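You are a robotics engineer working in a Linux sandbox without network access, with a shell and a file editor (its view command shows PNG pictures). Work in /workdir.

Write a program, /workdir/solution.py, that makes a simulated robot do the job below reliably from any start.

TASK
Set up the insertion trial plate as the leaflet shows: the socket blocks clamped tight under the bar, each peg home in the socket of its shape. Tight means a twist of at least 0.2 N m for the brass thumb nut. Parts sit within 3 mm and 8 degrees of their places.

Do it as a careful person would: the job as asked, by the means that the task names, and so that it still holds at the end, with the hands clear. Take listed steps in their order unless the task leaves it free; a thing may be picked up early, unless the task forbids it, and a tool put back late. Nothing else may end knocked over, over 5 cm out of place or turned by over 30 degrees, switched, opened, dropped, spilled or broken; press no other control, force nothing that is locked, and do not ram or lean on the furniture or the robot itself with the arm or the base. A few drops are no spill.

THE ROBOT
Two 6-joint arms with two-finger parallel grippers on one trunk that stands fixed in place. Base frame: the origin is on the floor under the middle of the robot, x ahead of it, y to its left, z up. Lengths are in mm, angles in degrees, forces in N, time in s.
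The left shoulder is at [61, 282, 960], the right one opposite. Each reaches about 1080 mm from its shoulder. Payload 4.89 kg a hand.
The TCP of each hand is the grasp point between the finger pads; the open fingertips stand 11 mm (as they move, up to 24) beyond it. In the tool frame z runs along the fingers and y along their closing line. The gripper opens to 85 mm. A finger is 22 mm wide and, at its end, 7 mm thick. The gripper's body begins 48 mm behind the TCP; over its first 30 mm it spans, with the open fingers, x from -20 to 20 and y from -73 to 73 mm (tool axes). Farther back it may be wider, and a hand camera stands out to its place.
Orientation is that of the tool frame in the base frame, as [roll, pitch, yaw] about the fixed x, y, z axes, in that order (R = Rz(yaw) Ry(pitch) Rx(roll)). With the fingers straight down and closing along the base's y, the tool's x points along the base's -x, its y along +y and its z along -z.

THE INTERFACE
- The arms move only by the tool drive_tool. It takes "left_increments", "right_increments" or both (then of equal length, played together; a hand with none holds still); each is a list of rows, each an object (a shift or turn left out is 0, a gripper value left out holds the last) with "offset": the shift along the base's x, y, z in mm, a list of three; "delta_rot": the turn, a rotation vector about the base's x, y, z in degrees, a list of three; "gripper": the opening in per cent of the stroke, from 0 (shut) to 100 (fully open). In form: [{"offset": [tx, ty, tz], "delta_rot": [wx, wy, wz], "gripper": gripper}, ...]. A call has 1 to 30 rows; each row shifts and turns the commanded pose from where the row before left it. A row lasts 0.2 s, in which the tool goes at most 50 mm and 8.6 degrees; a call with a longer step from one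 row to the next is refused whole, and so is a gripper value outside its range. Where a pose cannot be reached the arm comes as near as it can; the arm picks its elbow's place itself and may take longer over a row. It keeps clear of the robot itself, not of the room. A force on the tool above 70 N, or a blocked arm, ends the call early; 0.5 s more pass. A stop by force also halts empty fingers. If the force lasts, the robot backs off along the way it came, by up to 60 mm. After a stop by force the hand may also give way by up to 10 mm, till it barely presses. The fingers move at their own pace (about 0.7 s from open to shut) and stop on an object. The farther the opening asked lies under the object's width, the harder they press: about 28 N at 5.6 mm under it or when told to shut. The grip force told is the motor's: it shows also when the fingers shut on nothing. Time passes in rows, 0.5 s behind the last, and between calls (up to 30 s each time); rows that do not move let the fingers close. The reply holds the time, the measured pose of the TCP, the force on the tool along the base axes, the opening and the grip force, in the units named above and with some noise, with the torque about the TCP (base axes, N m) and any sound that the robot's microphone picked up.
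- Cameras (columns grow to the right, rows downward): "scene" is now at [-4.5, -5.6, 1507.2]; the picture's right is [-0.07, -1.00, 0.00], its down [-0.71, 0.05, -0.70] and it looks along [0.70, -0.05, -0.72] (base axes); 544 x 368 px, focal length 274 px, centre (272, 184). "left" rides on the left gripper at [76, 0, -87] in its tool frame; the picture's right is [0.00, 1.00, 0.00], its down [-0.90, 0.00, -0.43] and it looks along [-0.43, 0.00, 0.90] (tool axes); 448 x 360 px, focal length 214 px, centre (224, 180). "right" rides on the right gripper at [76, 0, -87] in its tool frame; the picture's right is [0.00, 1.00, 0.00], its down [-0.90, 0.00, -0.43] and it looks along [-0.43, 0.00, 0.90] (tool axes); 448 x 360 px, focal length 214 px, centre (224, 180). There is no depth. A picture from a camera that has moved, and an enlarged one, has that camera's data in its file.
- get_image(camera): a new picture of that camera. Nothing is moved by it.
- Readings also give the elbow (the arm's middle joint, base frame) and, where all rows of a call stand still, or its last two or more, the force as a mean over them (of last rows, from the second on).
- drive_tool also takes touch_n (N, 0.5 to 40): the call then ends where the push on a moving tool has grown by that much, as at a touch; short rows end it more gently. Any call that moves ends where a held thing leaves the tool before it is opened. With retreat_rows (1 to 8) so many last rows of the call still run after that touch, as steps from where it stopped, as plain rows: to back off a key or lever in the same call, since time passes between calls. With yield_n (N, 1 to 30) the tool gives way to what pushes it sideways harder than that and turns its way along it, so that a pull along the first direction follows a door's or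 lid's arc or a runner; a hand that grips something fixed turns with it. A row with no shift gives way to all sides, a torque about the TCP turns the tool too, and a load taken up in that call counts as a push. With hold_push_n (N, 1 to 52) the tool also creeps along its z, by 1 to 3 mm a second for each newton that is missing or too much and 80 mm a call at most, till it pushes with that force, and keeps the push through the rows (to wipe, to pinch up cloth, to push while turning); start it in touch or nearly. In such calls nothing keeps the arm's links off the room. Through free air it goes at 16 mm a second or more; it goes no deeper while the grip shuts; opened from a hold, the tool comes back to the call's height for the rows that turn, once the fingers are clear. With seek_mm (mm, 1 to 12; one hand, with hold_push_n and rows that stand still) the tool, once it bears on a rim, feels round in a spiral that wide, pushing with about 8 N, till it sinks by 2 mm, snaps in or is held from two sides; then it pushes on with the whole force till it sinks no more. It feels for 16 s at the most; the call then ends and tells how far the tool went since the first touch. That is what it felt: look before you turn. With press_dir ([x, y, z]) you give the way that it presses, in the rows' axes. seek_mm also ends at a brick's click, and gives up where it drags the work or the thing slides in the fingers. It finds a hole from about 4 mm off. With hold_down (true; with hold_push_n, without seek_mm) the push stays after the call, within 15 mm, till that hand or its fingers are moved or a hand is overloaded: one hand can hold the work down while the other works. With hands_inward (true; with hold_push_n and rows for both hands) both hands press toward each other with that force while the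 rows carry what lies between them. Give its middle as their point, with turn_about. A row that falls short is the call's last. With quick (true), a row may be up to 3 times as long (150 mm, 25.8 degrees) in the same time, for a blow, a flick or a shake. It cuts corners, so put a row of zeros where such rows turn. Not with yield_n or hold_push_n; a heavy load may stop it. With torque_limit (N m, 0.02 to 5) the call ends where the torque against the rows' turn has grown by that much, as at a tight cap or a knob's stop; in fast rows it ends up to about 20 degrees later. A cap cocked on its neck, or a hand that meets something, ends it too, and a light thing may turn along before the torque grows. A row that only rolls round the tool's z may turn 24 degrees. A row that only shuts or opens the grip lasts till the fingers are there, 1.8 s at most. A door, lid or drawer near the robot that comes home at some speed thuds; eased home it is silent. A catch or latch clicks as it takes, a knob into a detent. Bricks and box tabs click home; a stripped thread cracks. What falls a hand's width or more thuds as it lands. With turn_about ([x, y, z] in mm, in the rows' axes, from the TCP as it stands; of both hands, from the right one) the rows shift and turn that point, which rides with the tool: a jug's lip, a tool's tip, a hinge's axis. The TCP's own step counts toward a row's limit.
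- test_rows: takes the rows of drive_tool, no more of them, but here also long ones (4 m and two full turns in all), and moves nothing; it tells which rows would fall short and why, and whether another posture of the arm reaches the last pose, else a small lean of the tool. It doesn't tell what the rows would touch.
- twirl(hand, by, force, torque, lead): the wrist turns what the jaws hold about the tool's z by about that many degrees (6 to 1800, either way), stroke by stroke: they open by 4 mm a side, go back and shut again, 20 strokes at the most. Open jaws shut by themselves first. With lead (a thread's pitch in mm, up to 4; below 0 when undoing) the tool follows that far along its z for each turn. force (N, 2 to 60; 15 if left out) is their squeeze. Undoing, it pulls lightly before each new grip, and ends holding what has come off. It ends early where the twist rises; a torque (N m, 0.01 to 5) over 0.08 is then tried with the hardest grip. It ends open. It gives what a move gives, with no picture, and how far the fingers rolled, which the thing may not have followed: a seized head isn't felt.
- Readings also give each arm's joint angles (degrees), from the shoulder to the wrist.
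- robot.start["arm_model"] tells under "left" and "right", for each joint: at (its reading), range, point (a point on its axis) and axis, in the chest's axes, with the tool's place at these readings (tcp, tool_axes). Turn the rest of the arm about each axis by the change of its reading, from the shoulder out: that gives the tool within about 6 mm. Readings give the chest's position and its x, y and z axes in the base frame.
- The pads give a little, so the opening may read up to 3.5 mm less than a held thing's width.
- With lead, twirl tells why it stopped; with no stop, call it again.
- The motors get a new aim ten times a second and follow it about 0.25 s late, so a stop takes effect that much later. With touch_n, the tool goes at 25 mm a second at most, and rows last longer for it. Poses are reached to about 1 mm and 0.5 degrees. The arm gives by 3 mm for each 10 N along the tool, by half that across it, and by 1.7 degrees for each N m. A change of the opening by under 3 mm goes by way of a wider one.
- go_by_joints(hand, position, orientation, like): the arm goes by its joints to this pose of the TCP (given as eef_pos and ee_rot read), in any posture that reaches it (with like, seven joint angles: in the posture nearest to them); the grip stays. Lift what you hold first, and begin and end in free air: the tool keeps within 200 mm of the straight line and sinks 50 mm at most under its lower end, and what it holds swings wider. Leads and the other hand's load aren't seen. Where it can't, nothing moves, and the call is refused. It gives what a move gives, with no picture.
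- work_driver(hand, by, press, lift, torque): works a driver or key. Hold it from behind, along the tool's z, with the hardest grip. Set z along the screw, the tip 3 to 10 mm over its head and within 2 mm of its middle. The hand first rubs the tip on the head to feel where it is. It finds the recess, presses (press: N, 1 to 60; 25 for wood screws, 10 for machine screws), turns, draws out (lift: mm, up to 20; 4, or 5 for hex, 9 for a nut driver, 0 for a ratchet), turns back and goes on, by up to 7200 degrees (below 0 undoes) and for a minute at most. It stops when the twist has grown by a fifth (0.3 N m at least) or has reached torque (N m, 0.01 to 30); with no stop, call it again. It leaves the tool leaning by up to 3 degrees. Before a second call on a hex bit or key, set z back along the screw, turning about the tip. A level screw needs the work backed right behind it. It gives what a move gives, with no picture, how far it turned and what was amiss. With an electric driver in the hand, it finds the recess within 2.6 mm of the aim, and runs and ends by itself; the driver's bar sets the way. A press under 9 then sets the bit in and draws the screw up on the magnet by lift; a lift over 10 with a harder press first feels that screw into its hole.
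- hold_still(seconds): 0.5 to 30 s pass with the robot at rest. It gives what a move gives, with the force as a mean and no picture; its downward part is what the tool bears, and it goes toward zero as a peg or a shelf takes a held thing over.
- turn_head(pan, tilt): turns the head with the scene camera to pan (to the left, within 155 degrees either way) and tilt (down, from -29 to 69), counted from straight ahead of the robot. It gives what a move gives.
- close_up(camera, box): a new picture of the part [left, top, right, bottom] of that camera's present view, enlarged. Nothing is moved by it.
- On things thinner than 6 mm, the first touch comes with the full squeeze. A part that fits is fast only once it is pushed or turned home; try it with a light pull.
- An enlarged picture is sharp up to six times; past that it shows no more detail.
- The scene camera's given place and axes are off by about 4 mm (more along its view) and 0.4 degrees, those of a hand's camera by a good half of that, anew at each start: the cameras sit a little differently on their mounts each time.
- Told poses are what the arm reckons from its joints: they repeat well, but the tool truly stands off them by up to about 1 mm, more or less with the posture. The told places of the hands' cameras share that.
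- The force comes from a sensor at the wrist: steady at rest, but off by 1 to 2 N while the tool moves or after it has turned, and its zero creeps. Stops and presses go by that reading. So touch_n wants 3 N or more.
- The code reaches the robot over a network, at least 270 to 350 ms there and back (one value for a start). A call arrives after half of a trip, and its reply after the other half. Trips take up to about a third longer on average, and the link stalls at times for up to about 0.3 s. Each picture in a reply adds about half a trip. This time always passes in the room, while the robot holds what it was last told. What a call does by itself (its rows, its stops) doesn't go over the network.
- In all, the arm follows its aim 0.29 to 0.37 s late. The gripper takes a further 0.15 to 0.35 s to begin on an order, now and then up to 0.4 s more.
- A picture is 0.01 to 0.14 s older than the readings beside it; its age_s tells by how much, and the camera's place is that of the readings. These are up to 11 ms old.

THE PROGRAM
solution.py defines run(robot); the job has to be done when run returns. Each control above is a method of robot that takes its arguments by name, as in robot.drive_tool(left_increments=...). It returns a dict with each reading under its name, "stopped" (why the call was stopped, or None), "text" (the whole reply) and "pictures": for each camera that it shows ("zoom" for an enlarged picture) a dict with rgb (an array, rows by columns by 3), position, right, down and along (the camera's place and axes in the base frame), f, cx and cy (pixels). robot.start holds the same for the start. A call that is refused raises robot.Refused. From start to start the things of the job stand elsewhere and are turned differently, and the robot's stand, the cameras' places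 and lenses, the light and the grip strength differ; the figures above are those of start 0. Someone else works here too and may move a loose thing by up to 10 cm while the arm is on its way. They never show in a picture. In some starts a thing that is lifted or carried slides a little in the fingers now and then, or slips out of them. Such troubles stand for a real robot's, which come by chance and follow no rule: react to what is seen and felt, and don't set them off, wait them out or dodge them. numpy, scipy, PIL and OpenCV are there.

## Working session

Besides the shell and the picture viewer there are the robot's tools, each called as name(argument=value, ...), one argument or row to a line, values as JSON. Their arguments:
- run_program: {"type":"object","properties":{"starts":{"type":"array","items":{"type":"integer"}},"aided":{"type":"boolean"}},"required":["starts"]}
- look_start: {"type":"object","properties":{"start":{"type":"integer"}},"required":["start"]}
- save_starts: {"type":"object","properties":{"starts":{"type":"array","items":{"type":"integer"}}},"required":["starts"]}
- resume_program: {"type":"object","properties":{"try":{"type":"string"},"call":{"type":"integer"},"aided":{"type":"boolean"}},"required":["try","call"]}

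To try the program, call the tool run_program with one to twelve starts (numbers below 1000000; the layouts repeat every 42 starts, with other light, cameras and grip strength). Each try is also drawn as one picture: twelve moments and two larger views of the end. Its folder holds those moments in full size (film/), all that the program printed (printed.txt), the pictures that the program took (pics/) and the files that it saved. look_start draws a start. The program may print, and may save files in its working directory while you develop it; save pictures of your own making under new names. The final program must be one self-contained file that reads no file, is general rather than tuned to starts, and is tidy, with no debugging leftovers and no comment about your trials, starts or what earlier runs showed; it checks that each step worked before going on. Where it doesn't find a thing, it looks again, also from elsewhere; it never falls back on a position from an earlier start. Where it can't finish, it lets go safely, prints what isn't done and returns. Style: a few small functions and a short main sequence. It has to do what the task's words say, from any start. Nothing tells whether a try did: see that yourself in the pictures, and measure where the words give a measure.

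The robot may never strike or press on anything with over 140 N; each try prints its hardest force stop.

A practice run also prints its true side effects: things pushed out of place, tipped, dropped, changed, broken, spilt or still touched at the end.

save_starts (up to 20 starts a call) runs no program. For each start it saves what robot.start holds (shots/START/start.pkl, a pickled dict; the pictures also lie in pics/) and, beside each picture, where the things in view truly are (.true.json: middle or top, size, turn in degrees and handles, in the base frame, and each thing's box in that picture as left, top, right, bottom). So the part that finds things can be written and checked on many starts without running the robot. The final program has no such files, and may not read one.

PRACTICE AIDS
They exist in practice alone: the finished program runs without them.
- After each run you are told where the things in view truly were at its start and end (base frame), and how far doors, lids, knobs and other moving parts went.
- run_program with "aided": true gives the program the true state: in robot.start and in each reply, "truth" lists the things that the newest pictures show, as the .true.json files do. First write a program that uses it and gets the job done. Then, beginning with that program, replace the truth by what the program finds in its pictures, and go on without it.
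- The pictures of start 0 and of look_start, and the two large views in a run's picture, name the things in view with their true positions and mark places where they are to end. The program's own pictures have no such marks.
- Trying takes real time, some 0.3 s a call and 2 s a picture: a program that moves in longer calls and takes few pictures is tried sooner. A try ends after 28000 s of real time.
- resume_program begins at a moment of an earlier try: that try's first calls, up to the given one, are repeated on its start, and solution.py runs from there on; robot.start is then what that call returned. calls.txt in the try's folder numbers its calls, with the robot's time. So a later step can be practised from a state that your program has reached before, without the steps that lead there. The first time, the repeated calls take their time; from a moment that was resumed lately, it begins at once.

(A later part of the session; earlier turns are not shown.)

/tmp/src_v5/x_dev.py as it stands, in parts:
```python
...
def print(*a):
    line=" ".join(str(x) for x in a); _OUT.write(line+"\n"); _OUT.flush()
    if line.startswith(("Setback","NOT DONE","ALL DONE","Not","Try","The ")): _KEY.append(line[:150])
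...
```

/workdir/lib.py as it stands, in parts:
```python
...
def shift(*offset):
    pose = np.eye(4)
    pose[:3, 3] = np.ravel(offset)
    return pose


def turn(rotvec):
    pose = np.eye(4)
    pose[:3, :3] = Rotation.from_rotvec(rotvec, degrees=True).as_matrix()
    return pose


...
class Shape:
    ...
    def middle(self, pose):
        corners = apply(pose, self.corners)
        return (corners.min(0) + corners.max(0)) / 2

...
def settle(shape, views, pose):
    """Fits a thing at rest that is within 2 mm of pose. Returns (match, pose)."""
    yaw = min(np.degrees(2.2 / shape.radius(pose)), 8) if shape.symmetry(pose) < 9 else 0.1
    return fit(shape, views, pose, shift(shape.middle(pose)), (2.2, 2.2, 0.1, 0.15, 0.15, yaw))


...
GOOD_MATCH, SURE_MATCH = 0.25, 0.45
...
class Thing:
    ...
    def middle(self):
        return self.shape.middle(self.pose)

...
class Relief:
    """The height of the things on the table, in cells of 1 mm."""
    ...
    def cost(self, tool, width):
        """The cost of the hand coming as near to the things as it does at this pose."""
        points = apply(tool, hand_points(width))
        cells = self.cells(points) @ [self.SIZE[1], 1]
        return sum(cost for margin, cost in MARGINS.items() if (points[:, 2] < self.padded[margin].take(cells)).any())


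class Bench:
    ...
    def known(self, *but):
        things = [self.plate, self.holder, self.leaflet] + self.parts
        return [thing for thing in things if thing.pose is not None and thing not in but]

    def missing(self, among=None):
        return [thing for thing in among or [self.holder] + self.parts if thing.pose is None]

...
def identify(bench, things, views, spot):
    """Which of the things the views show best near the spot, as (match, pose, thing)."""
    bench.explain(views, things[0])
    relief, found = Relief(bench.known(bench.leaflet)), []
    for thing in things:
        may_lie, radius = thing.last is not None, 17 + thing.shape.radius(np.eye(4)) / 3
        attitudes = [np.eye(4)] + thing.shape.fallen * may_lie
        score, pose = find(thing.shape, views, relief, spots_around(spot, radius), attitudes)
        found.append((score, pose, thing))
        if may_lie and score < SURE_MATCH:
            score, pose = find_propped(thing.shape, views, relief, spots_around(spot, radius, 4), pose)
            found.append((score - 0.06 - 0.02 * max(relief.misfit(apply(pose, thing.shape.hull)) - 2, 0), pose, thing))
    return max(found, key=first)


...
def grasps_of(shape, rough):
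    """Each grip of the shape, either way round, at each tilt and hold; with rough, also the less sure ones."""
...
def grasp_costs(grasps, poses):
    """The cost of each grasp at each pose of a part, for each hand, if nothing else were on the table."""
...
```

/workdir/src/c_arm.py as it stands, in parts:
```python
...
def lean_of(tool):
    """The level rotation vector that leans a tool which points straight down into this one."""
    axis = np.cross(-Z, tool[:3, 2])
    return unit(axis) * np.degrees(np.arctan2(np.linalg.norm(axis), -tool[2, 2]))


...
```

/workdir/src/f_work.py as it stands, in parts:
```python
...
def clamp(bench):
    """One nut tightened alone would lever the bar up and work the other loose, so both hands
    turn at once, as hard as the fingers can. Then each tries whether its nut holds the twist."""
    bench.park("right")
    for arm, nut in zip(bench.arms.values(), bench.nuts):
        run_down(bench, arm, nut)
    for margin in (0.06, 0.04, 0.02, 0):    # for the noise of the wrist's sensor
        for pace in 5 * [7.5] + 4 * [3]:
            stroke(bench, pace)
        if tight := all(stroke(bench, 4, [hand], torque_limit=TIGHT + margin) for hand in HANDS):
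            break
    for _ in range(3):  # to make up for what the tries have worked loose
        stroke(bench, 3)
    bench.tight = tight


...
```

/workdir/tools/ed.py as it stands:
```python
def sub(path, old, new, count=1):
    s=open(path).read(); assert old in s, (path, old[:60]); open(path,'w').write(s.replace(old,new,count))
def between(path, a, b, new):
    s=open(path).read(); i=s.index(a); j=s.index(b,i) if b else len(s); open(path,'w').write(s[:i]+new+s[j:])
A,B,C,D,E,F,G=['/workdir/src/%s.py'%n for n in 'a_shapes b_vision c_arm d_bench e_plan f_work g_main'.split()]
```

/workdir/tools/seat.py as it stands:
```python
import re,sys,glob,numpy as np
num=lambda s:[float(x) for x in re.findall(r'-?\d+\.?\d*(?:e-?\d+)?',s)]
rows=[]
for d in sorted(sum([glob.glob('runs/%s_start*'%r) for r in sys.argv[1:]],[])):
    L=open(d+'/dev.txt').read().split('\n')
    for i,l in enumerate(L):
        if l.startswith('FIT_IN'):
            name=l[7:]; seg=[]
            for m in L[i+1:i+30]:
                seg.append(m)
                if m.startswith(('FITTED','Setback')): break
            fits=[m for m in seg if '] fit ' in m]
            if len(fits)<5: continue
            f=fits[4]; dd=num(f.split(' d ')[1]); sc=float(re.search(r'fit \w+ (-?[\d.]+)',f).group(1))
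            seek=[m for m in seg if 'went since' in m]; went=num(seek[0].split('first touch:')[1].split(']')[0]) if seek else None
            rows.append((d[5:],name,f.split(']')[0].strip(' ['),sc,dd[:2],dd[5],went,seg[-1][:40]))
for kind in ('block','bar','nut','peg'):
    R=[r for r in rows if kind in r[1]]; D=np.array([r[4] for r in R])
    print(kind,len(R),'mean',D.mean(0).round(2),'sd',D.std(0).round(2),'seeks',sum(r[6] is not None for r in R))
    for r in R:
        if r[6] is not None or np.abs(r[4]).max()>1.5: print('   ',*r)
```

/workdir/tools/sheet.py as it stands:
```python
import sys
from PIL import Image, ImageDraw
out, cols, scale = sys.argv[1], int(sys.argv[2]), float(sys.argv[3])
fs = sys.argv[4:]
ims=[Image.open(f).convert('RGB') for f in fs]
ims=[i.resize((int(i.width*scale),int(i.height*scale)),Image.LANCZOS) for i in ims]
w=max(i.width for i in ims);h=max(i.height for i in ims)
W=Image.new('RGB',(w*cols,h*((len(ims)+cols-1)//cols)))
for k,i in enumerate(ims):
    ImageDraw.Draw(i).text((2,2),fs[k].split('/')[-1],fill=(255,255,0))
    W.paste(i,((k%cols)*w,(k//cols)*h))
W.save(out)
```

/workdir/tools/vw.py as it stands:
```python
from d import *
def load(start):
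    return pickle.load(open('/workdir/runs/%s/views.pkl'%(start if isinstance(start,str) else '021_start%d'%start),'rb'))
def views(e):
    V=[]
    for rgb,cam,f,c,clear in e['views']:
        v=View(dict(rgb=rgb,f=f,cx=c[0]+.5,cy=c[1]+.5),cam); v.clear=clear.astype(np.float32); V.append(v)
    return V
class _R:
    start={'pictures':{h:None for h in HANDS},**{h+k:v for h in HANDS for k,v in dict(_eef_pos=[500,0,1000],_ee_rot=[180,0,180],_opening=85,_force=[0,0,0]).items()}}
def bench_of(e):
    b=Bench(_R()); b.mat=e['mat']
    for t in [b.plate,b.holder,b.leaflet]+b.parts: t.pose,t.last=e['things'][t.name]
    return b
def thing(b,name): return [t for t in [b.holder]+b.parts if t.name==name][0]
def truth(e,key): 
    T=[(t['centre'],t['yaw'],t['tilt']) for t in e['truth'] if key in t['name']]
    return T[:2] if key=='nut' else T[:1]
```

```bash
cd /workdir && cat > /tmp/e.py <<'E'
import sys; sys.path.insert(0,'/workdir/tools')
from ed import *
sub(D,'''        found.append((score, pose, thing))
        if may_lie and score < SURE_MATCH:''','''        if may_lie and np.linalg.norm((thing.shape.middle(thing.last) - spot)[:2]) < radius:
            score, pose = max((score, pose), settle(thing.shape, views, thing.last), key=first)
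        found.append((score, pose, thing))
        if may_lie and score < SURE_MATCH:''')
sub(F,"5 * [7.5] + 4 * [3]","5 * [7.5] + 10 * [3]")
sub(F,"    for _ in range(3):  # to make","    for _ in range(5):  # to make")
E
python /tmp/e.py && ./mk.sh && sed -n '/^def fit_in/,/^def carry/p' src/f_work.py; cp -r src /tmp/src_v6
```

```text
def fit_in(bench, arm, target):
    """Pushes the held part into its seat; if it stays on the rim, it feels for the way in."""
    part, seat = arm.load, arm.load.seat
    view = bring(bench, arm, target, part.depth + 7)
    if seat in bench.blocks:    # which have some play in their pockets
        _, seen = fit(seat.shape, [view], seat.pose, shift(target[:3, 3]), (2.2, 2.2, 0.1, 0.1, 0.1, 0.6))
        target = seen @ inv(seat.pose) @ target
    tool = raised(target, part.thread) @ inv(arm.load_pose)
    arm.move([raised(tool, part.depth - part.thread + 3), tool], 2.5, touch_n=8)
    arm.drive(3 * STILL, **PUSH)
    if arm.tool[2, 3] > tool[2, 3] + 1.8:
        arm.drive(3 * STILL, **PUSH, seek_mm=3)
    if arm.tool[2, 3] > tool[2, 3] + min(0.55 * (part.depth - part.thread), 7):
        raise Mishap(f"the {part.name} didn't go in")
    release(bench, arm, raised(target, part.thread))
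    confirm(bench, arm, part)


def carry(bench, part, goals, deliver):
```

run_program(
  starts=[126,132,47,138,168,170,172,173,177,181,184,186],
)

```text
start 126: the program ran to its end; ended at 1449 s after 422 calls; force stops 0; side effects: none; picture: runs/029_start126/film.png
truly, at the start (base frame, mm): red socket block middle [674.0, 239.0, 757.0], turned -26.0 degrees; arch peg middle [662.0, -461.0, 770.0], turned 11.0 degrees; green socket block middle [878.0, 154.0, 757.0], turned 123.0 degrees; oval peg middle [885.0, -524.0, 774.0], turned -38.0 degrees; yellow socket block middle [927.0, -23.0, 757.0], turned -87.0 degrees; keystone peg middle [805.0, -365.0, 770.0], turned 82.0 degrees; purple socket block middle [940.0, 255.0, 757.0], turned -153.0 degrees; diamond peg middle [804.0, -299.0, 770.0], turned 139.0 degrees; clamp bar middle [700.0, -123.0, 760.0], turned 81.0 degrees; brass thumb nut middle [593.0, -186.0, 747.0], turned -102.0 degrees; brass thumb nut middle [654.0, -332.0, 747.0], turned 22.0 degrees; peg holder middle [883.0, -449.0, 749.0], turned -88.0 degrees
truly, at the end (base frame, mm): red socket block middle [841.0, -4.0, 763.0], turned -91.0 degrees; arch peg middle [830.0, -4.0, 784.0], turned -90.0 degrees; green socket block middle [841.0, -68.0, 763.0], turned -91.0 degrees; oval peg middle [830.0, -68.0, 784.0], turned -90.0 degrees; yellow socket block middle [841.0, -132.0, 763.0], turned -91.0 degrees; keystone peg middle [830.0, -132.0, 784.0], turned -90.0 degrees; purple socket block middle [841.0, -196.0, 763.0], turned -91.0 degrees; diamond peg middle [830.0, -196.0, 784.0], turned 90.0 degrees; clamp bar middle [864.0, -99.0, 780.0], turned 90.0 degrees; brass thumb nut middle [864.0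, 46.0, 779.0], turned 101.0 degrees; brass thumb nut middle [864.0, -246.0, 779.0], turned -74.0 degrees
The plate is set up. cpu 115 s

start 132: the program ran to its end; ended at 1735 s after 508 calls; force stops 0; side effects: none; picture: runs/029_start132/film.png
truly, at the start (base frame, mm): red socket block middle [717.0, 204.0, 757.0], turned -76.0 degrees; arch peg middle [849.0, -278.0, 770.0], turned -135.0 degrees; green socket block middle [718.0, 306.0, 757.0], turned -69.0 degrees; oval peg middle [780.0, -335.0, 774.0], turned -40.0 degrees; yellow socket block middle [821.0, 329.0, 757.0], turned -66.0 degrees; keystone peg middle [845.0, -150.0, 770.0], turned -7.0 degrees; purple socket block middle [732.0, 414.0, 757.0], turned -6.0 degrees; diamond peg middle [892.0, -187.0, 770.0], turned 47.0 degrees; clamp bar middle [671.0, -11.0, 760.0], turned -105.0 degrees; brass thumb nut middle [715.0, -314.0, 747.0], turned 13.0 degrees; brass thumb nut middle [762.0, -444.0, 747.0], turned 62.0 degrees; peg holder middle [780.0, -260.0, 749.0], turned -90.0 degrees
truly, at the end (base frame, mm): red socket block middle [841.0, 146.0, 763.0], turned -91.0 degrees; arch peg middle [876.0, -293.0, 749.0], turned -120.0 degrees; green socket block middle [841.0, 82.0, 763.0], turned -91.0 degrees; oval peg middle [780.0, -335.0, 774.0], turned -40.0 degrees; yellow socket block middle [841.0, 18.0, 763.0], turned -91.0 degrees; keystone peg middle [845.0, -150.0, 770.0], turned -7.0 degrees; purple socket block middle [841.0, -46.0, 763.0], turned -91.0 degrees; diamond peg middle [710.0, 0.0, 770.0], turned 60.0 degrees; clamp bar middle [864.0, 51.0, 780.0], turned -90.0 degrees
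Setback: the right arm was stopped: stopped in row 8 (right hand): the held thing left the tool; the commanded pose is now the measured one
Setback: the hands can't get at the arch peg
Setback: the hands can't get at the arch peg
Setback: the hands can't get at the arch peg
Setback: the hands can't get at the arch peg
Setback: the hands can't get at the arch peg
Setback: the hands can't get at the arch peg
Not done: fit the arch peg, fit the oval peg, fit the keystone peg, fit the diamond peg cpu 282 s

start 47: the program ran to its end; ended at 1470 s after 439 calls; force stops 0; side effects: none; picture: runs/029_start47/film.png
truly, at the start (base frame, mm): red socket block middle [724.0, 158.0, 757.0], turned -145.0 degrees; arch peg middle [852.0, -275.0, 770.0], turned 171.0 degrees; green socket block middle [895.0, 158.0, 757.0], turned 68.0 degrees; oval peg middle [763.0, -514.0, 774.0], turned -50.0 degrees; yellow socket block middle [740.0, -31.0, 757.0], turned -87.0 degrees; keystone peg middle [925.0, -284.0, 770.0], turned 143.0 degrees; purple socket block middle [670.0, 331.0, 757.0], turned -152.0 degrees; diamond peg middle [736.0, -138.0, 770.0], turned 11.0 degrees; clamp bar middle [945.0, -68.0, 760.0], turned 101.0 degrees; brass thumb nut middle [671.0, -228.0, 747.0], turned 38.0 degrees; brass thumb nut middle [693.0, -350.0, 747.0], turned 45.0 degrees; peg holder middle [776.0, -440.0, 749.0], turned -100.0 degrees
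truly, at the end (base frame, mm): red socket block middle [841.0, -4.0, 763.0], turned -91.0 degrees; arch peg middle [830.0, -4.0, 784.0], turned -90.0 degrees; green socket block middle [841.0, -68.0, 763.0], turned -91.0 degrees; oval peg middle [830.0, -68.0, 784.0], turned -90.0 degrees; yellow socket block middle [841.0, -132.0, 763.0], turned -91.0 degrees; keystone peg middle [830.0, -132.0, 784.0], turned -90.0 degrees; purple socket block middle [841.0, -196.0, 763.0], turned -91.0 degrees; diamond peg middle [830.0, -196.0, 784.0], turned 90.0 degrees; clamp bar middle [863.0, -100.0, 780.0], turned 90.0 degrees; brass thumb nut middle [864.0, 46.0, 779.0], turned -117.0 degrees; brass thumb nut middle [864.0, -246.0, 779.0], turned -36.0 degrees
The plate is set up. cpu 143 s

start 138: the program ran to its end; ended at 1731 s after 550 calls; force stops 0; side effects: none; picture: runs/029_start138/film.png
truly, at the start (base frame, mm): red socket block middle [622.0, -70.0, 757.0], turned -124.0 degrees; arch peg middle [698.0, -371.0, 770.0], turned 4.0 degrees; green socket block middle [931.0, 187.0, 757.0], turned 168.0 degrees; oval peg middle [792.0, -529.0, 774.0], turned -33.0 degrees; yellow socket block middle [942.0, -114.0, 757.0], turned 165.0 degrees; keystone peg middle [750.0, -9.0, 770.0], turned 169.0 degrees; purple socket block middle [756.0, 130.0, 757.0], turned 114.0 degrees; diamond peg middle [801.0, -309.0, 770.0], turned -150.0 degrees; clamp bar middle [701.0, -118.0, 760.0], turned -85.0 degrees; brass thumb nut middle [621.0, -253.0, 747.0], turned 34.0 degrees; brass thumb nut middle [969.0, -274.0, 747.0], turned 13.0 degrees
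truly, at the end (base frame, mm): red socket block middle [841.0, -4.0, 763.0], turned -91.0 degrees; green socket block middle [841.0, -68.0, 763.0], turned -91.0 degrees; oval peg middle [830.0, -68.0, 784.0], turned -90.0 degrees; yellow socket block middle [841.0, -132.0, 763.0], turned -91.0 degrees; keystone peg middle [830.0, -132.0, 784.0], turned -90.0 degrees; purple socket block middle [841.0, -196.0, 763.0], turned -91.0 degrees; diamond peg middle [830.0, -196.0, 784.0], turned -90.0 degrees; clamp bar middle [863.0, -100.0, 780.0], turned -90.0 degrees; brass thumb nut middle [864.0, -246.0, 779.0], turned -44.0 degrees; brass thumb nut middle [864.0, 46.0, 779.0], turned -152.0 degrees
The plate is set up. cpu 119 s

start 168: the program ran to its end; ended at 1796 s after 534 calls; force stops 0; side effects: none; picture: runs/029_start168/film.png
truly, at the start (base frame, mm): red socket block middle [674.0, 239.0, 757.0], turned -26.0 degrees; arch peg middle [662.0, -461.0, 770.0], turned 11.0 degrees; green socket block middle [878.0, 154.0, 757.0], turned 123.0 degrees; oval peg middle [885.0, -524.0, 774.0], turned -38.0 degrees; yellow socket block middle [927.0, -23.0, 757.0], turned -87.0 degrees; keystone peg middle [805.0, -365.0, 770.0], turned 82.0 degrees; purple socket block middle [940.0, 255.0, 757.0], turned -153.0 degrees; diamond peg middle [804.0, -299.0, 770.0], turned 139.0 degrees; clamp bar middle [700.0, -123.0, 760.0], turned 81.0 degrees; brass thumb nut middle [593.0, -186.0, 747.0], turned -102.0 degrees; brass thumb nut middle [654.0, -332.0, 747.0], turned 22.0 degrees
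truly, at the end (base frame, mm): red socket block middle [841.0, -4.0, 763.0], turned -91.0 degrees; green socket block middle [841.0, -68.0, 763.0], turned -91.0 degrees; oval peg middle [830.0, -68.0, 784.0], turned -90.0 degrees; yellow socket block middle [841.0, -132.0, 763.0], turned -91.0 degrees; keystone peg middle [830.0, -132.0, 784.0], turned -91.0 degrees; purple socket block middle [841.0, -196.0, 763.0], turned -90.0 degrees; diamond peg middle [830.0, -196.0, 784.0], turned 90.0 degrees; clamp bar middle [863.0, -99.0, 780.0], turned 90.0 degrees; brass thumb nut middle [864.0, -246.0, 779.0], turned -78.0 degrees
Setback: the purple block isn't where it should be
Setback: the right arm was stopped: stopped in row 18 (right hand): the held thing left the tool; the commanded pose is now the measured one
The plate is set up. cpu 217 s

start 170: the program ran to its end; ended at 1467 s after 421 calls; force stops 0; side effects: none; picture: runs/029_start170/film.png
truly, at the start (base frame, mm): red socket block middle [667.0, 434.0, 757.0], turned -39.0 degrees; arch peg middle [649.0, -20.0, 770.0], turned -141.0 degrees; green socket block middle [803.0, 503.0, 757.0], turned 71.0 degrees; oval peg middle [905.0, -292.0, 774.0], turned -25.0 degrees; yellow socket block middle [936.0, 295.0, 757.0], turned -47.0 degrees; keystone peg middle [735.0, -143.0, 770.0], turned 92.0 degrees; purple socket block middle [903.0, 447.0, 757.0], turned 102.0 degrees; diamond peg middle [691.0, -274.0, 770.0], turned 61.0 degrees; clamp bar middle [680.0, 172.0, 760.0], turned -116.0 degrees; brass thumb nut middle [713.0, -12.0, 747.0], turned -24.0 degrees; brass thumb nut middle [648.0, -131.0, 747.0], turned -36.0 degrees
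truly, at the end (base frame, mm): red socket block middle [841.0, 196.0, 763.0], turned -91.0 degrees; arch peg middle [830.0, 196.0, 784.0], turned -90.0 degrees; green socket block middle [841.0, 132.0, 763.0], turned -90.0 degrees; oval peg middle [830.0, 132.0, 784.0], turned 90.0 degrees; yellow socket block middle [841.0, 68.0, 763.0], turned -91.0 degrees; keystone peg middle [830.0, 68.0, 784.0], turned -90.0 degrees; purple socket block middle [841.0, 4.0, 763.0], turned -90.0 degrees; diamond peg middle [830.0, 4.0, 784.0], turned 89.0 degrees; clamp bar middle [864.0, 101.0, 780.0], turned -90.0 degrees; brass thumb nut middle [864.0, -46.0, 779.0], turned -135.0 degrees
The plate is set up. cpu 121 s

start 172: the program ran to its end; ended at 1474 s after 435 calls; force stops 0; side effects: none; picture: runs/029_start172/film.png
truly, at the start (base frame, mm): red socket block middle [757.0, 149.0, 757.0], turned -99.0 degrees; arch peg middle [892.0, -631.0, 770.0], turned 51.0 degrees; green socket block middle [869.0, 83.0, 757.0], turned -135.0 degrees; oval peg middle [958.0, -510.0, 774.0], turned -40.0 degrees; yellow socket block middle [800.0, 277.0, 757.0], turned -97.0 degrees; keystone peg middle [803.0, -322.0, 770.0], turned -88.0 degrees; purple socket block middle [738.0, 64.0, 757.0], turned -65.0 degrees; diamond peg middle [669.0, -428.0, 770.0], turned -91.0 degrees; clamp bar middle [759.0, -141.0, 760.0], turned -86.0 degrees; brass thumb nut middle [688.0, -195.0, 747.0], turned 3.0 degrees; brass thumb nut middle [823.0, -246.0, 747.0], turned 40.0 degrees
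truly, at the end (base frame, mm): red socket block middle [891.0, -54.0, 763.0], turned -91.0 degrees; arch peg middle [880.0, -54.0, 784.0], turned -90.0 degrees; green socket block middle [891.0, -118.0, 763.0], turned -91.0 degrees; oval peg middle [880.0, -118.0, 784.0], turned -90.0 degrees; yellow socket block middle [891.0, -182.0, 763.0], turned -91.0 degrees; keystone peg middle [880.0, -182.0, 784.0], turned -90.0 degrees; purple socket block middle [891.0, -246.0, 763.0], turned -90.0 degrees; diamond peg middle [880.0, -246.0, 784.0], turned -90.0 degrees; clamp bar middle [913.0, -150.0, 780.0], turned -90.0 degrees; brass thumb nut middle [914.0, -296.0, 779.0], turned -92.0 degrees; brass thumb nut middle [914.0, -4.0, 779.0], turned -90.0 degrees
The plate is set up. cpu 121 s

start 173: the program ran to its end; ended at 1479 s after 439 calls; force stops 0; side effects: none; picture: runs/029_start173/film.png
truly, at the start (base frame, mm): red socket block middle [724.0, 158.0, 757.0], turned -145.0 degrees; arch peg middle [852.0, -275.0, 770.0], turned 171.0 degrees; green socket block middle [895.0, 158.0, 757.0], turned 68.0 degrees; oval peg middle [763.0, -514.0, 774.0], turned -50.0 degrees; yellow socket block middle [740.0, -31.0, 757.0], turned -87.0 degrees; keystone peg middle [925.0, -284.0, 770.0], turned 143.0 degrees; purple socket block middle [670.0, 331.0, 757.0], turned -152.0 degrees; diamond peg middle [736.0, -138.0, 770.0], turned 11.0 degrees; clamp bar middle [945.0, -68.0, 760.0], turned 101.0 degrees; brass thumb nut middle [671.0, -228.0, 747.0], turned 38.0 degrees; brass thumb nut middle [693.0, -350.0, 747.0], turned 45.0 degrees
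truly, at the end (base frame, mm): red socket block middle [841.0, -4.0, 763.0], turned -91.0 degrees; arch peg middle [831.0, -4.0, 784.0], turned -90.0 degrees; green socket block middle [841.0, -68.0, 763.0], turned -91.0 degrees; oval peg middle [830.0, -68.0, 784.0], turned -90.0 degrees; yellow socket block middle [841.0, -132.0, 763.0], turned -91.0 degrees; keystone peg middle [830.0, -132.0, 784.0], turned -90.0 degrees; purple socket block middle [841.0, -196.0, 763.0], turned -90.0 degrees; diamond peg middle [830.0, -196.0, 784.0], turned 89.0 degrees; clamp bar middle [864.0, -99.0, 780.0], turned 90.0 degrees; brass thumb nut middle [864.0, -246.0, 779.0], turned -73.0 degrees
The plate is set up. cpu 140 s

start 177: the program ran to its end; ended at 1523 s after 455 calls; force stops 0; side effects: none; picture: runs/029_start177/film.png
truly, at the start (base frame, mm): red socket block middle [924.0, 201.0, 757.0], turned -98.0 degrees; arch peg middle [778.0, -87.0, 770.0], turned -118.0 degrees; green socket block middle [715.0, 419.0, 757.0], turned 118.0 degrees; oval peg middle [793.0, -385.0, 774.0], turned -36.0 degrees; yellow socket block middle [1013.0, 377.0, 757.0], turned -176.0 degrees; keystone peg middle [791.0, 42.0, 770.0], turned -162.0 degrees; purple socket block middle [786.0, 212.0, 757.0], turned -166.0 degrees; diamond peg middle [881.0, 40.0, 776.0], turned -48.0 degrees; clamp bar middle [728.0, -1.0, 760.0], turned 90.0 degrees; brass thumb nut middle [775.0, -157.0, 747.0], turned 56.0 degrees; brass thumb nut middle [866.0, -175.0, 747.0], turned 158.0 degrees; peg holder middle [788.0, -310.0, 749.0], turned -86.0 degrees
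truly, at the end (base frame, mm): red socket block middle [891.0, 96.0, 763.0], turned -91.0 degrees; arch peg middle [880.0, 96.0, 784.0], turned -90.0 degrees; green socket block middle [891.0, 32.0, 763.0], turned -91.0 degrees; oval peg middle [880.0, 32.0, 784.0], turned -90.0 degrees; yellow socket block middle [891.0, -32.0, 763.0], turned -91.0 degrees; keystone peg middle [880.0, -32.0, 784.0], turned -90.0 degrees; purple socket block middle [891.0, -96.0, 763.0], turned -91.0 degrees; diamond peg middle [880.0, -96.0, 784.0], turned -91.0 degrees; clamp bar middle [913.0, 0.0, 780.0], turned 90.0 degrees; brass thumb nut middle [914.0, 146.0, 779.0], turned -129.0 degrees; brass thumb nut middle [914.0, -146.0, 779.0], turned 75.0 degrees
The plate is set up. cpu 139 s

start 181: the program ran to its end; ended at 1507 s after 446 calls; force stops 0; side effects: none; picture: runs/029_start181/film.png
truly, at the start (base frame, mm): red socket block middle [720.0, 399.0, 757.0], turned 0.0 degrees; arch peg middle [632.0, -348.0, 770.0], turned -122.0 degrees; green socket block middle [837.0, 155.0, 757.0], turned 151.0 degrees; oval peg middle [816.0, -443.0, 774.0], turned -69.0 degrees; yellow socket block middle [733.0, 296.0, 757.0], turned -102.0 degrees; keystone peg middle [720.0, -332.0, 770.0], turned -31.0 degrees; purple socket block middle [649.0, 122.0, 757.0], turned 68.0 degrees; diamond peg middle [933.0, -98.0, 770.0], turned 111.0 degrees; clamp bar middle [755.0, -63.0, 760.0], turned 96.0 degrees; brass thumb nut middle [643.0, -150.0, 747.0], turned -69.0 degrees; brass thumb nut middle [697.0, -255.0, 747.0], turned -116.0 degrees
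truly, at the end (base frame, mm): red socket block middle [841.0, 46.0, 763.0], turned -91.0 degrees; green socket block middle [841.0, -18.0, 763.0], turned -91.0 degrees; oval peg middle [830.0, -18.0, 784.0], turned -90.0 degrees; yellow socket block middle [841.0, -82.0, 763.0], turned -91.0 degrees; keystone peg middle [830.0, -82.0, 784.0], turned -90.0 degrees; purple socket block middle [841.0, -146.0, 763.0], turned -90.0 degrees; diamond peg middle [830.0, -146.0, 784.0], turned 91.0 degrees; clamp bar middle [864.0, -49.0, 780.0], turned 90.0 degrees; brass thumb nut middle [864.0, -196.0, 779.0], turned -175.0 degrees
Setback: the right arm was stopped: stopped in row 12 (right hand): the held thing left the tool; the commanded pose is now the measured one
The plate is set up. cpu 135 s

start 184: the program ran to its end; ended at 1430 s after 422 calls; force stops 0; side effects: none; picture: runs/029_start184/film.png
truly, at the start (base frame, mm): red socket block middle [754.0, 436.0, 757.0], turned -92.0 degrees; arch peg middle [738.0, -29.0, 770.0], turned -133.0 degrees; green socket block middle [872.0, 251.0, 757.0], turned -164.0 degrees; oval peg middle [830.0, -335.0, 774.0], turned -40.0 degrees; yellow socket block middle [875.0, 416.0, 757.0], turned -28.0 degrees; keystone peg middle [754.0, -94.0, 770.0], turned 19.0 degrees; purple socket block middle [752.0, 293.0, 757.0], turned 106.0 degrees; diamond peg middle [942.0, -288.0, 770.0], turned 34.0 degrees; clamp bar middle [808.0, 23.0, 760.0], turned -90.0 degrees; brass thumb nut middle [692.0, -7.0, 747.0], turned 19.0 degrees; brass thumb nut middle [755.0, -235.0, 747.0], turned -142.0 degrees; peg holder middle [830.0, -260.0, 749.0], turned -90.0 degrees
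truly, at the end (base frame, mm): red socket block middle [891.0, 146.0, 763.0], turned -91.0 degrees; arch peg middle [880.0, 146.0, 784.0], turned -90.0 degrees; green socket block middle [891.0, 82.0, 763.0], turned -91.0 degrees; oval peg middle [880.0, 82.0, 784.0], turned -90.0 degrees; yellow socket block middle [891.0, 18.0, 763.0], turned -91.0 degrees; keystone peg middle [880.0, 18.0, 784.0], turned -90.0 degrees; purple socket block middle [891.0, -46.0, 763.0], turned -90.0 degrees; diamond peg middle [880.0, -46.0, 784.0], turned 90.0 degrees; clamp bar middle [913.0, 51.0, 780.0], turned -90.0 degrees; brass thumb nut middle [914.0, -96.0, 779.0], turned -48.0 degrees
The plate is set up. cpu 118 s

start 186: the program ran to its end; ended at 1464 s after 420 calls; force stops 0; side effects: none; picture: runs/029_start186/film.png
truly, at the start (base frame, mm): red socket block middle [695.0, 462.0, 757.0], turned 13.0 degrees; arch peg middle [876.0, -197.0, 770.0], turned 127.0 degrees; green socket block middle [805.0, 414.0, 757.0], turned 17.0 degrees; oval peg middle [785.0, -389.0, 774.0], turned -33.0 degrees; yellow socket block middle [905.0, 397.0, 757.0], turned 144.0 degrees; keystone peg middle [923.0, -205.0, 770.0], turned 114.0 degrees; purple socket block middle [709.0, 97.0, 757.0], turned 77.0 degrees; diamond peg middle [651.0, -265.0, 770.0], turned -112.0 degrees; clamp bar middle [767.0, 215.0, 760.0], turned -162.0 degrees; brass thumb nut middle [725.0, -87.0, 747.0], turned -154.0 degrees; brass thumb nut middle [648.0, -209.0, 747.0], turned -146.0 degrees; peg holder middle [776.0, -314.0, 749.0], turned -83.0 degrees
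truly, at the end (base frame, mm): red socket block middle [841.0, 96.0, 763.0], turned -91.0 degrees; arch peg middle [830.0, 96.0, 784.0], turned -91.0 degrees; green socket block middle [841.0, 32.0, 763.0], turned -91.0 degrees; oval peg middle [830.0, 32.0, 784.0], turned -90.0 degrees; yellow socket block middle [841.0, -32.0, 763.0], turned -91.0 degrees; keystone peg middle [830.0, -32.0, 784.0], turned -90.0 degrees; purple socket block middle [841.0, -96.0, 763.0], turned -90.0 degrees; diamond peg middle [830.0, -96.0, 784.0], turned -90.0 degrees; clamp bar middle [864.0, 1.0, 780.0], turned 90.0 degrees; brass thumb nut middle [864.0, 146.0, 779.0], turned 13.0 degrees; brass thumb nut middle [864.0, -146.0, 779.0], turned 98.0 degrees
The plate is set up. cpu 118 s
```

```bash
cd /workdir; python tools/seat.py 029 | grep -v "^  "; cd runs/029_start132; grep -n "Setback\|PLAN\|= arch\|SURVEY" dev.txt | sed -n '/left the tool/,$p' | cut -c1-150 | head -24; grep -n "arch" dev.txt | sed -n '14,40p' | cut -c1-150
```

```text
block 0 mean nan sd nan seeks 0
bar 0 mean nan sd nan seeks 0
nut 0 mean nan sd nan seeks 0
peg 44 mean [0.32 0.09] sd [0.55 0.51] seeks 0
429:Setback: the right arm was stopped: stopped in row 8 (right hand): the held thing left the tool; the commanded pose is now the measured one
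477:SURVEY missing []
488:   = arch peg [ 878.26 -290.72  750.58]
492: PLAN arch peg NONE
493: PLAN diamond peg right lean [ 0.04 -0.06  0.  ] w16 c0.0 to [710.   0. 740.] True
494: PLAN diamond peg right lean [ 0.04 -0.06  0.  ] w16 c0.0 to [710.   0. 740.] True
515: PLAN arch peg NONE
516:Setback: the hands can't get at the arch peg
558:SURVEY missing []
569:   = arch peg [ 878.24 -290.78  750.59]
573: PLAN arch peg NONE
574:Setback: the hands can't get at the arch peg
615:SURVEY missing []
626:   = arch peg [ 878.18 -290.69  750.58]
630: PLAN arch peg NONE
631:Setback: the hands can't get at the arch peg
672:SURVEY missing []
683:   = arch peg [ 878.08 -290.77  750.58]
687: PLAN arch peg NONE
688:Setback: the hands can't get at the arch peg
729:SURVEY missing []
740:   = arch peg [ 878.22 -290.85  750.56]
744: PLAN arch peg NONE
745:Setback: the hands can't get at the arch peg
458:   [105] settle arch 0.33 [ 892.94 -187.03  739.99] [ 0.   -0.1  55.78] d [-0.02 -1.   -0.  ] [-0.01 -0.02  8.37]
465:   [110] find arch 0.56 [ 845.11 -148.95  740.02] [  -0.1    -0.04 -177.97] 
466:   [111] settle arch 0.40 [ 844.95 -148.75  739.96] [ 0.05 -0.06 -6.73] d [-0.18  1.02  0.  ] [0.01 0.02 0.12]
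475:   [112] find arch 0.38 [ 903.78 -307.29  748.49] [-109.71   30.53  109.73] 
476:   [113] find_propped arch 0.63 [ 851.4  -277.33  748.39] [ -83.61   78.29 -113.22] 
488:   = arch peg [ 878.26 -290.72  750.58]
492: PLAN arch peg NONE
515: PLAN arch peg NONE
516:Setback: the hands can't get at the arch peg
521:   [125] find arch 0.34 [ 781.05 -332.53  740.03] [-0.15  0.02 61.88] 
522:   [126] settle arch 0.13 [ 780.11 -334.72  743.9 ] [ -0.15  -0.12 136.81] d [-0.71 -0.29  0.  ] [ 0.01  0.01 -3.12]
535:   [135] find arch 0.54 [ 845.25 -148.88  740.02] [  -0.12   -0.04 -178.49] 
536:   [136] settle arch 0.39 [ 845.12 -148.62  739.97] [ 0.06 -0.08 -6.7 ] d [-0.12  1.01  0.  ] [0.01 0.01 0.1 ]
545:   [141] find arch 0.40 [710.64  -1.46 740.01] [ -0.01  -0.02 -85.66] 
546:   [142] settle arch 0.16 [710.23  -1.13 739.99] [-0.02 -0.07 61.06] d [ 0.63 -2.46 -0.  ] [-0.02 -0.    1.77]
556:   [143] find arch 0.39 [ 903.71 -307.37  748.5 ] [-109.63   30.64  109.65] 
557:   [144] settle arch 0.64 [ 851.36 -277.41  748.42] [ -83.65   78.27 -113.16] d [-0.03 -0.08  0.02] [0.01 0.02 0.04]
569:   = arch peg [ 878.24 -290.78  750.59]
573: PLAN arch peg NONE
574:Setback: the hands can't get at the arch peg
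579:   [147] find arch 0.33 [ 781.27 -332.09  740.03] [-0.16  0.01 66.87] 
580:   [148] settle arch 0.12 [ 778.74 -334.5   743.91] [ -0.15  -0.13 135.72] d [-2.27 -0.21  0.  ] [ 0.03  0.02 -4.13]
593:   [157] find arch 0.52 [ 845.08 -148.57  740.02] [  -0.14   -0.04 -178.98] 
594:   [158] settle arch 0.30 [ 844.29 -148.24  739.97] [ 0.04 -0.1  -7.13] d [-0.74  1.04  0.  ] [-0.02  0.   -0.25]
602:   [163] find arch 0.42 [710.89  -1.32 740.02] [ -0.08  -0.05 -85.23] 
603:   [164] settle arch 0.20 [709.74  -0.91 739.98] [-0.02 -0.1  62.77] d [-0.18 -2.36  0.  ] [-0.02  0.01  3.46]
613:   [165] find arch 0.40 [ 904.1  -306.42  748.51] [-110.54   29.4   110.51] /workdir/tools/seat.py:19: RuntimeWarning: Mean of empty slice.
  print(kind,len(R),'mean',D.mean(0).round(2),'sd',D.std(0).round(2),'seeks',sum(r[6] is not None for r in R))
numpy/_core/_methods.py:144: RuntimeWarning: invalid value encountered in scalar divide
  ret = ret.dtype.type(ret / rcount)
numpy/_core/_methods.py:222: RuntimeWarning: Degrees of freedom <= 0 for slice
  ret = _var(a, axis=axis, dtype=dtype, out=out, ddof=ddof,
numpy/_core/_methods.py:180: RuntimeWarning: invalid value encountered in divide
  arrmean = um.true_divide(arrmean, div, out=arrmean,
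numpy/_core/_methods.py:214: RuntimeWarning: invalid value encountered in scalar divide
  ret = ret.dtype.type(ret / rcount)
```

```bash
cd /workdir/runs/029_start132 && python ../../tools/sheet.py /tmp/s.png 3 1 d113.jpg d144.jpg d112.jpg; cd /workdir; cat > /tmp/t3.py <<'E'
import sys; sys.path[:0]=['/workdir','/workdir/tools']
from vw import *
R=load('029_start132'); e=R[-1]; b=bench_of(e); print(e['n'],[t.name for t in b.missing()])
peg=b.pegs[0]; peg.pose=shift(851.36,-277.41,748.42)@turn([-83.65,78.27,-113.16]); print(peg.pose)
for k,p in zip((1,2,3),([780,-335,744],[845,-150,740],[710,0,740])):
    if b.pegs[k].pose is None: b.pegs[k].pose=shift(*p)
G=grasps_of(peg.shape,True); C=grasp_costs(G,[peg.pose])[0]; rel=Relief(b.known(peg))
ok=np.flatnonzero(np.isfinite(C).any(1)); print(len(G),len(ok))
for k in ok[:40]:
    t=peg.pose@G[k].tool; print(k,C[k],"w%.1f"%G[k].width,lean_of(t),t[:3,1],rel.cost(t,G[k].width))
E
OMP_NUM_THREADS=1 timeout 300 python -u /tmp/t3.py | cut -c1-150 | head -50
```

```text
230 ['arch peg']
[[  -0.42   -0.26    0.87  851.36]
 [  -0.72   -0.49   -0.5  -277.41]
 [   0.55   -0.83    0.02  748.42]
 [   0.      0.      0.      1.  ]]
14724 340
12385 [  inf 15.73] w60.0 [ 38.28 -22.65   0.  ] [-0.87  0.5  -0.02] inf
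12387 [  inf 12.23] w60.0 [ 38.28 -22.65   0.  ] [-0.87  0.5  -0.02] inf
12389 [  inf 12.73] w60.0 [ 38.28 -22.65   0.  ] [-0.87  0.5  -0.02] inf
12391 [  inf 14.23] w60.0 [ 38.28 -22.65   0.  ] [-0.87  0.5  -0.02] inf
12397 [  inf 15.05] w60.0 [ 33.92 -20.2    0.  ] [-0.87  0.5  -0.02] inf
12407 [  inf 14.05] w60.0 [ 33.92 -20.2    0.  ] [-0.87  0.5  -0.02] inf
12409 [  inf 10.55] w60.0 [ 33.92 -20.2    0.  ] [-0.87  0.5  -0.02] inf
12411 [  inf 11.05] w60.0 [ 33.92 -20.2    0.  ] [-0.87  0.5  -0.02] inf
12413 [  inf 11.55] w60.0 [ 33.92 -20.2    0.  ] [-0.87  0.5  -0.02] inf
12419 [  inf 10.03] w60.0 [ 27.82 -16.77   0.  ] [-0.87  0.5  -0.02] 1.0
12429 [ inf 9.03] w60.0 [ 27.82 -16.77   0.  ] [-0.87  0.5  -0.02] 1.0
12431 [ inf 8.53] w60.0 [ 27.82 -16.77   0.  ] [-0.87  0.5  -0.02] 0.4
12433 [ inf 9.03] w60.0 [ 27.82 -16.77   0.  ] [-0.87  0.5  -0.02] 0.4
12435 [ inf 9.53] w60.0 [ 27.82 -16.77   0.  ] [-0.87  0.5  -0.02] 0.4
12441 [inf 7.4] w60.0 [ 21.72 -13.34   0.  ] [-0.87  0.5  -0.02] 0
12449 [ inf 11.9] w60.0 [ 21.72 -13.34   0.  ] [-0.87  0.5  -0.02] 0
12451 [ inf 7.39] w60.0 [ 21.72 -13.34   0.  ] [-0.87  0.5  -0.02] 0
12453 [inf 6.9] w60.0 [ 21.72 -13.34   0.  ] [-0.87  0.5  -0.02] 0
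12455 [ inf 6.79] w60.0 [ 21.72 -13.34   0.  ] [-0.87  0.5  -0.02] 0
12457 [inf 7.3] w60.0 [ 21.72 -13.34   0.  ] [-0.87  0.5  -0.02] 0
12463 [ inf 6.16] w60.0 [15.63 -9.89  0.  ] [-0.87  0.5  -0.02] 0
12471 [ inf 6.66] w60.0 [15.63 -9.89  0.  ] [-0.87  0.5  -0.02] 0
12473 [ inf 6.15] w60.0 [15.63 -9.89  0.  ] [-0.87  0.5  -0.02] 0
12475 [ inf 5.65] w60.0 [15.63 -9.89  0.  ] [-0.87  0.5  -0.02] 0
12477 [ inf 5.55] w60.0 [15.63 -9.89  0.  ] [-0.87  0.5  -0.02] 0
12479 [ inf 6.06] w60.0 [15.63 -9.89  0.  ] [-0.87  0.5  -0.02] 0
12483 [inf 4.7] w60.0 [ 9.54 -6.44  0.  ] [-0.87  0.5  -0.02] 0
12485 [inf 4.7] w60.0 [ 9.54 -6.44  0.  ] [-0.87  0.5  -0.02] 0
12489 [ inf 5.81] w60.0 [ 9.54 -6.44  0.  ] [-0.87  0.5  -0.02] 0
12491 [ inf 6.31] w60.0 [ 9.54 -6.44  0.  ] [-0.87  0.5  -0.02] 0
12493 [ inf 5.21] w60.0 [ 9.54 -6.44  0.  ] [-0.87  0.5  -0.02] 0
12495 [inf 4.3] w60.0 [ 9.54 -6.44  0.  ] [-0.87  0.5  -0.02] 0
12497 [inf 4.2] w60.0 [ 9.54 -6.44  0.  ] [-0.87  0.5  -0.02] 0
12499 [inf 4.7] w60.0 [ 9.54 -6.44  0.  ] [-0.87  0.5  -0.02] 0
12501 [inf 5.2] w60.0 [ 9.54 -6.44  0.  ] [-0.87  0.5  -0.02] 0
12505 [ inf 3.24] w60.0 [ 3.45 -2.97  0.  ] [-0.87  0.5  -0.02] 0
12507 [ inf 4.24] w60.0 [ 3.45 -2.97  0.  ] [-0.87  0.5  -0.02] 0
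12509 [ inf 4.85] w60.0 [ 3.45 -2.97  0.  ] [-0.87  0.5  -0.02] 0
12511 [ inf 4.35] w60.0 [ 3.45 -2.97  0.  ] [-0.87  0.5  -0.02] 0
12513 [ inf 4.85] w60.0 [ 3.45 -2.97  0.  ] [-0.87  0.5  -0.02] 0
```

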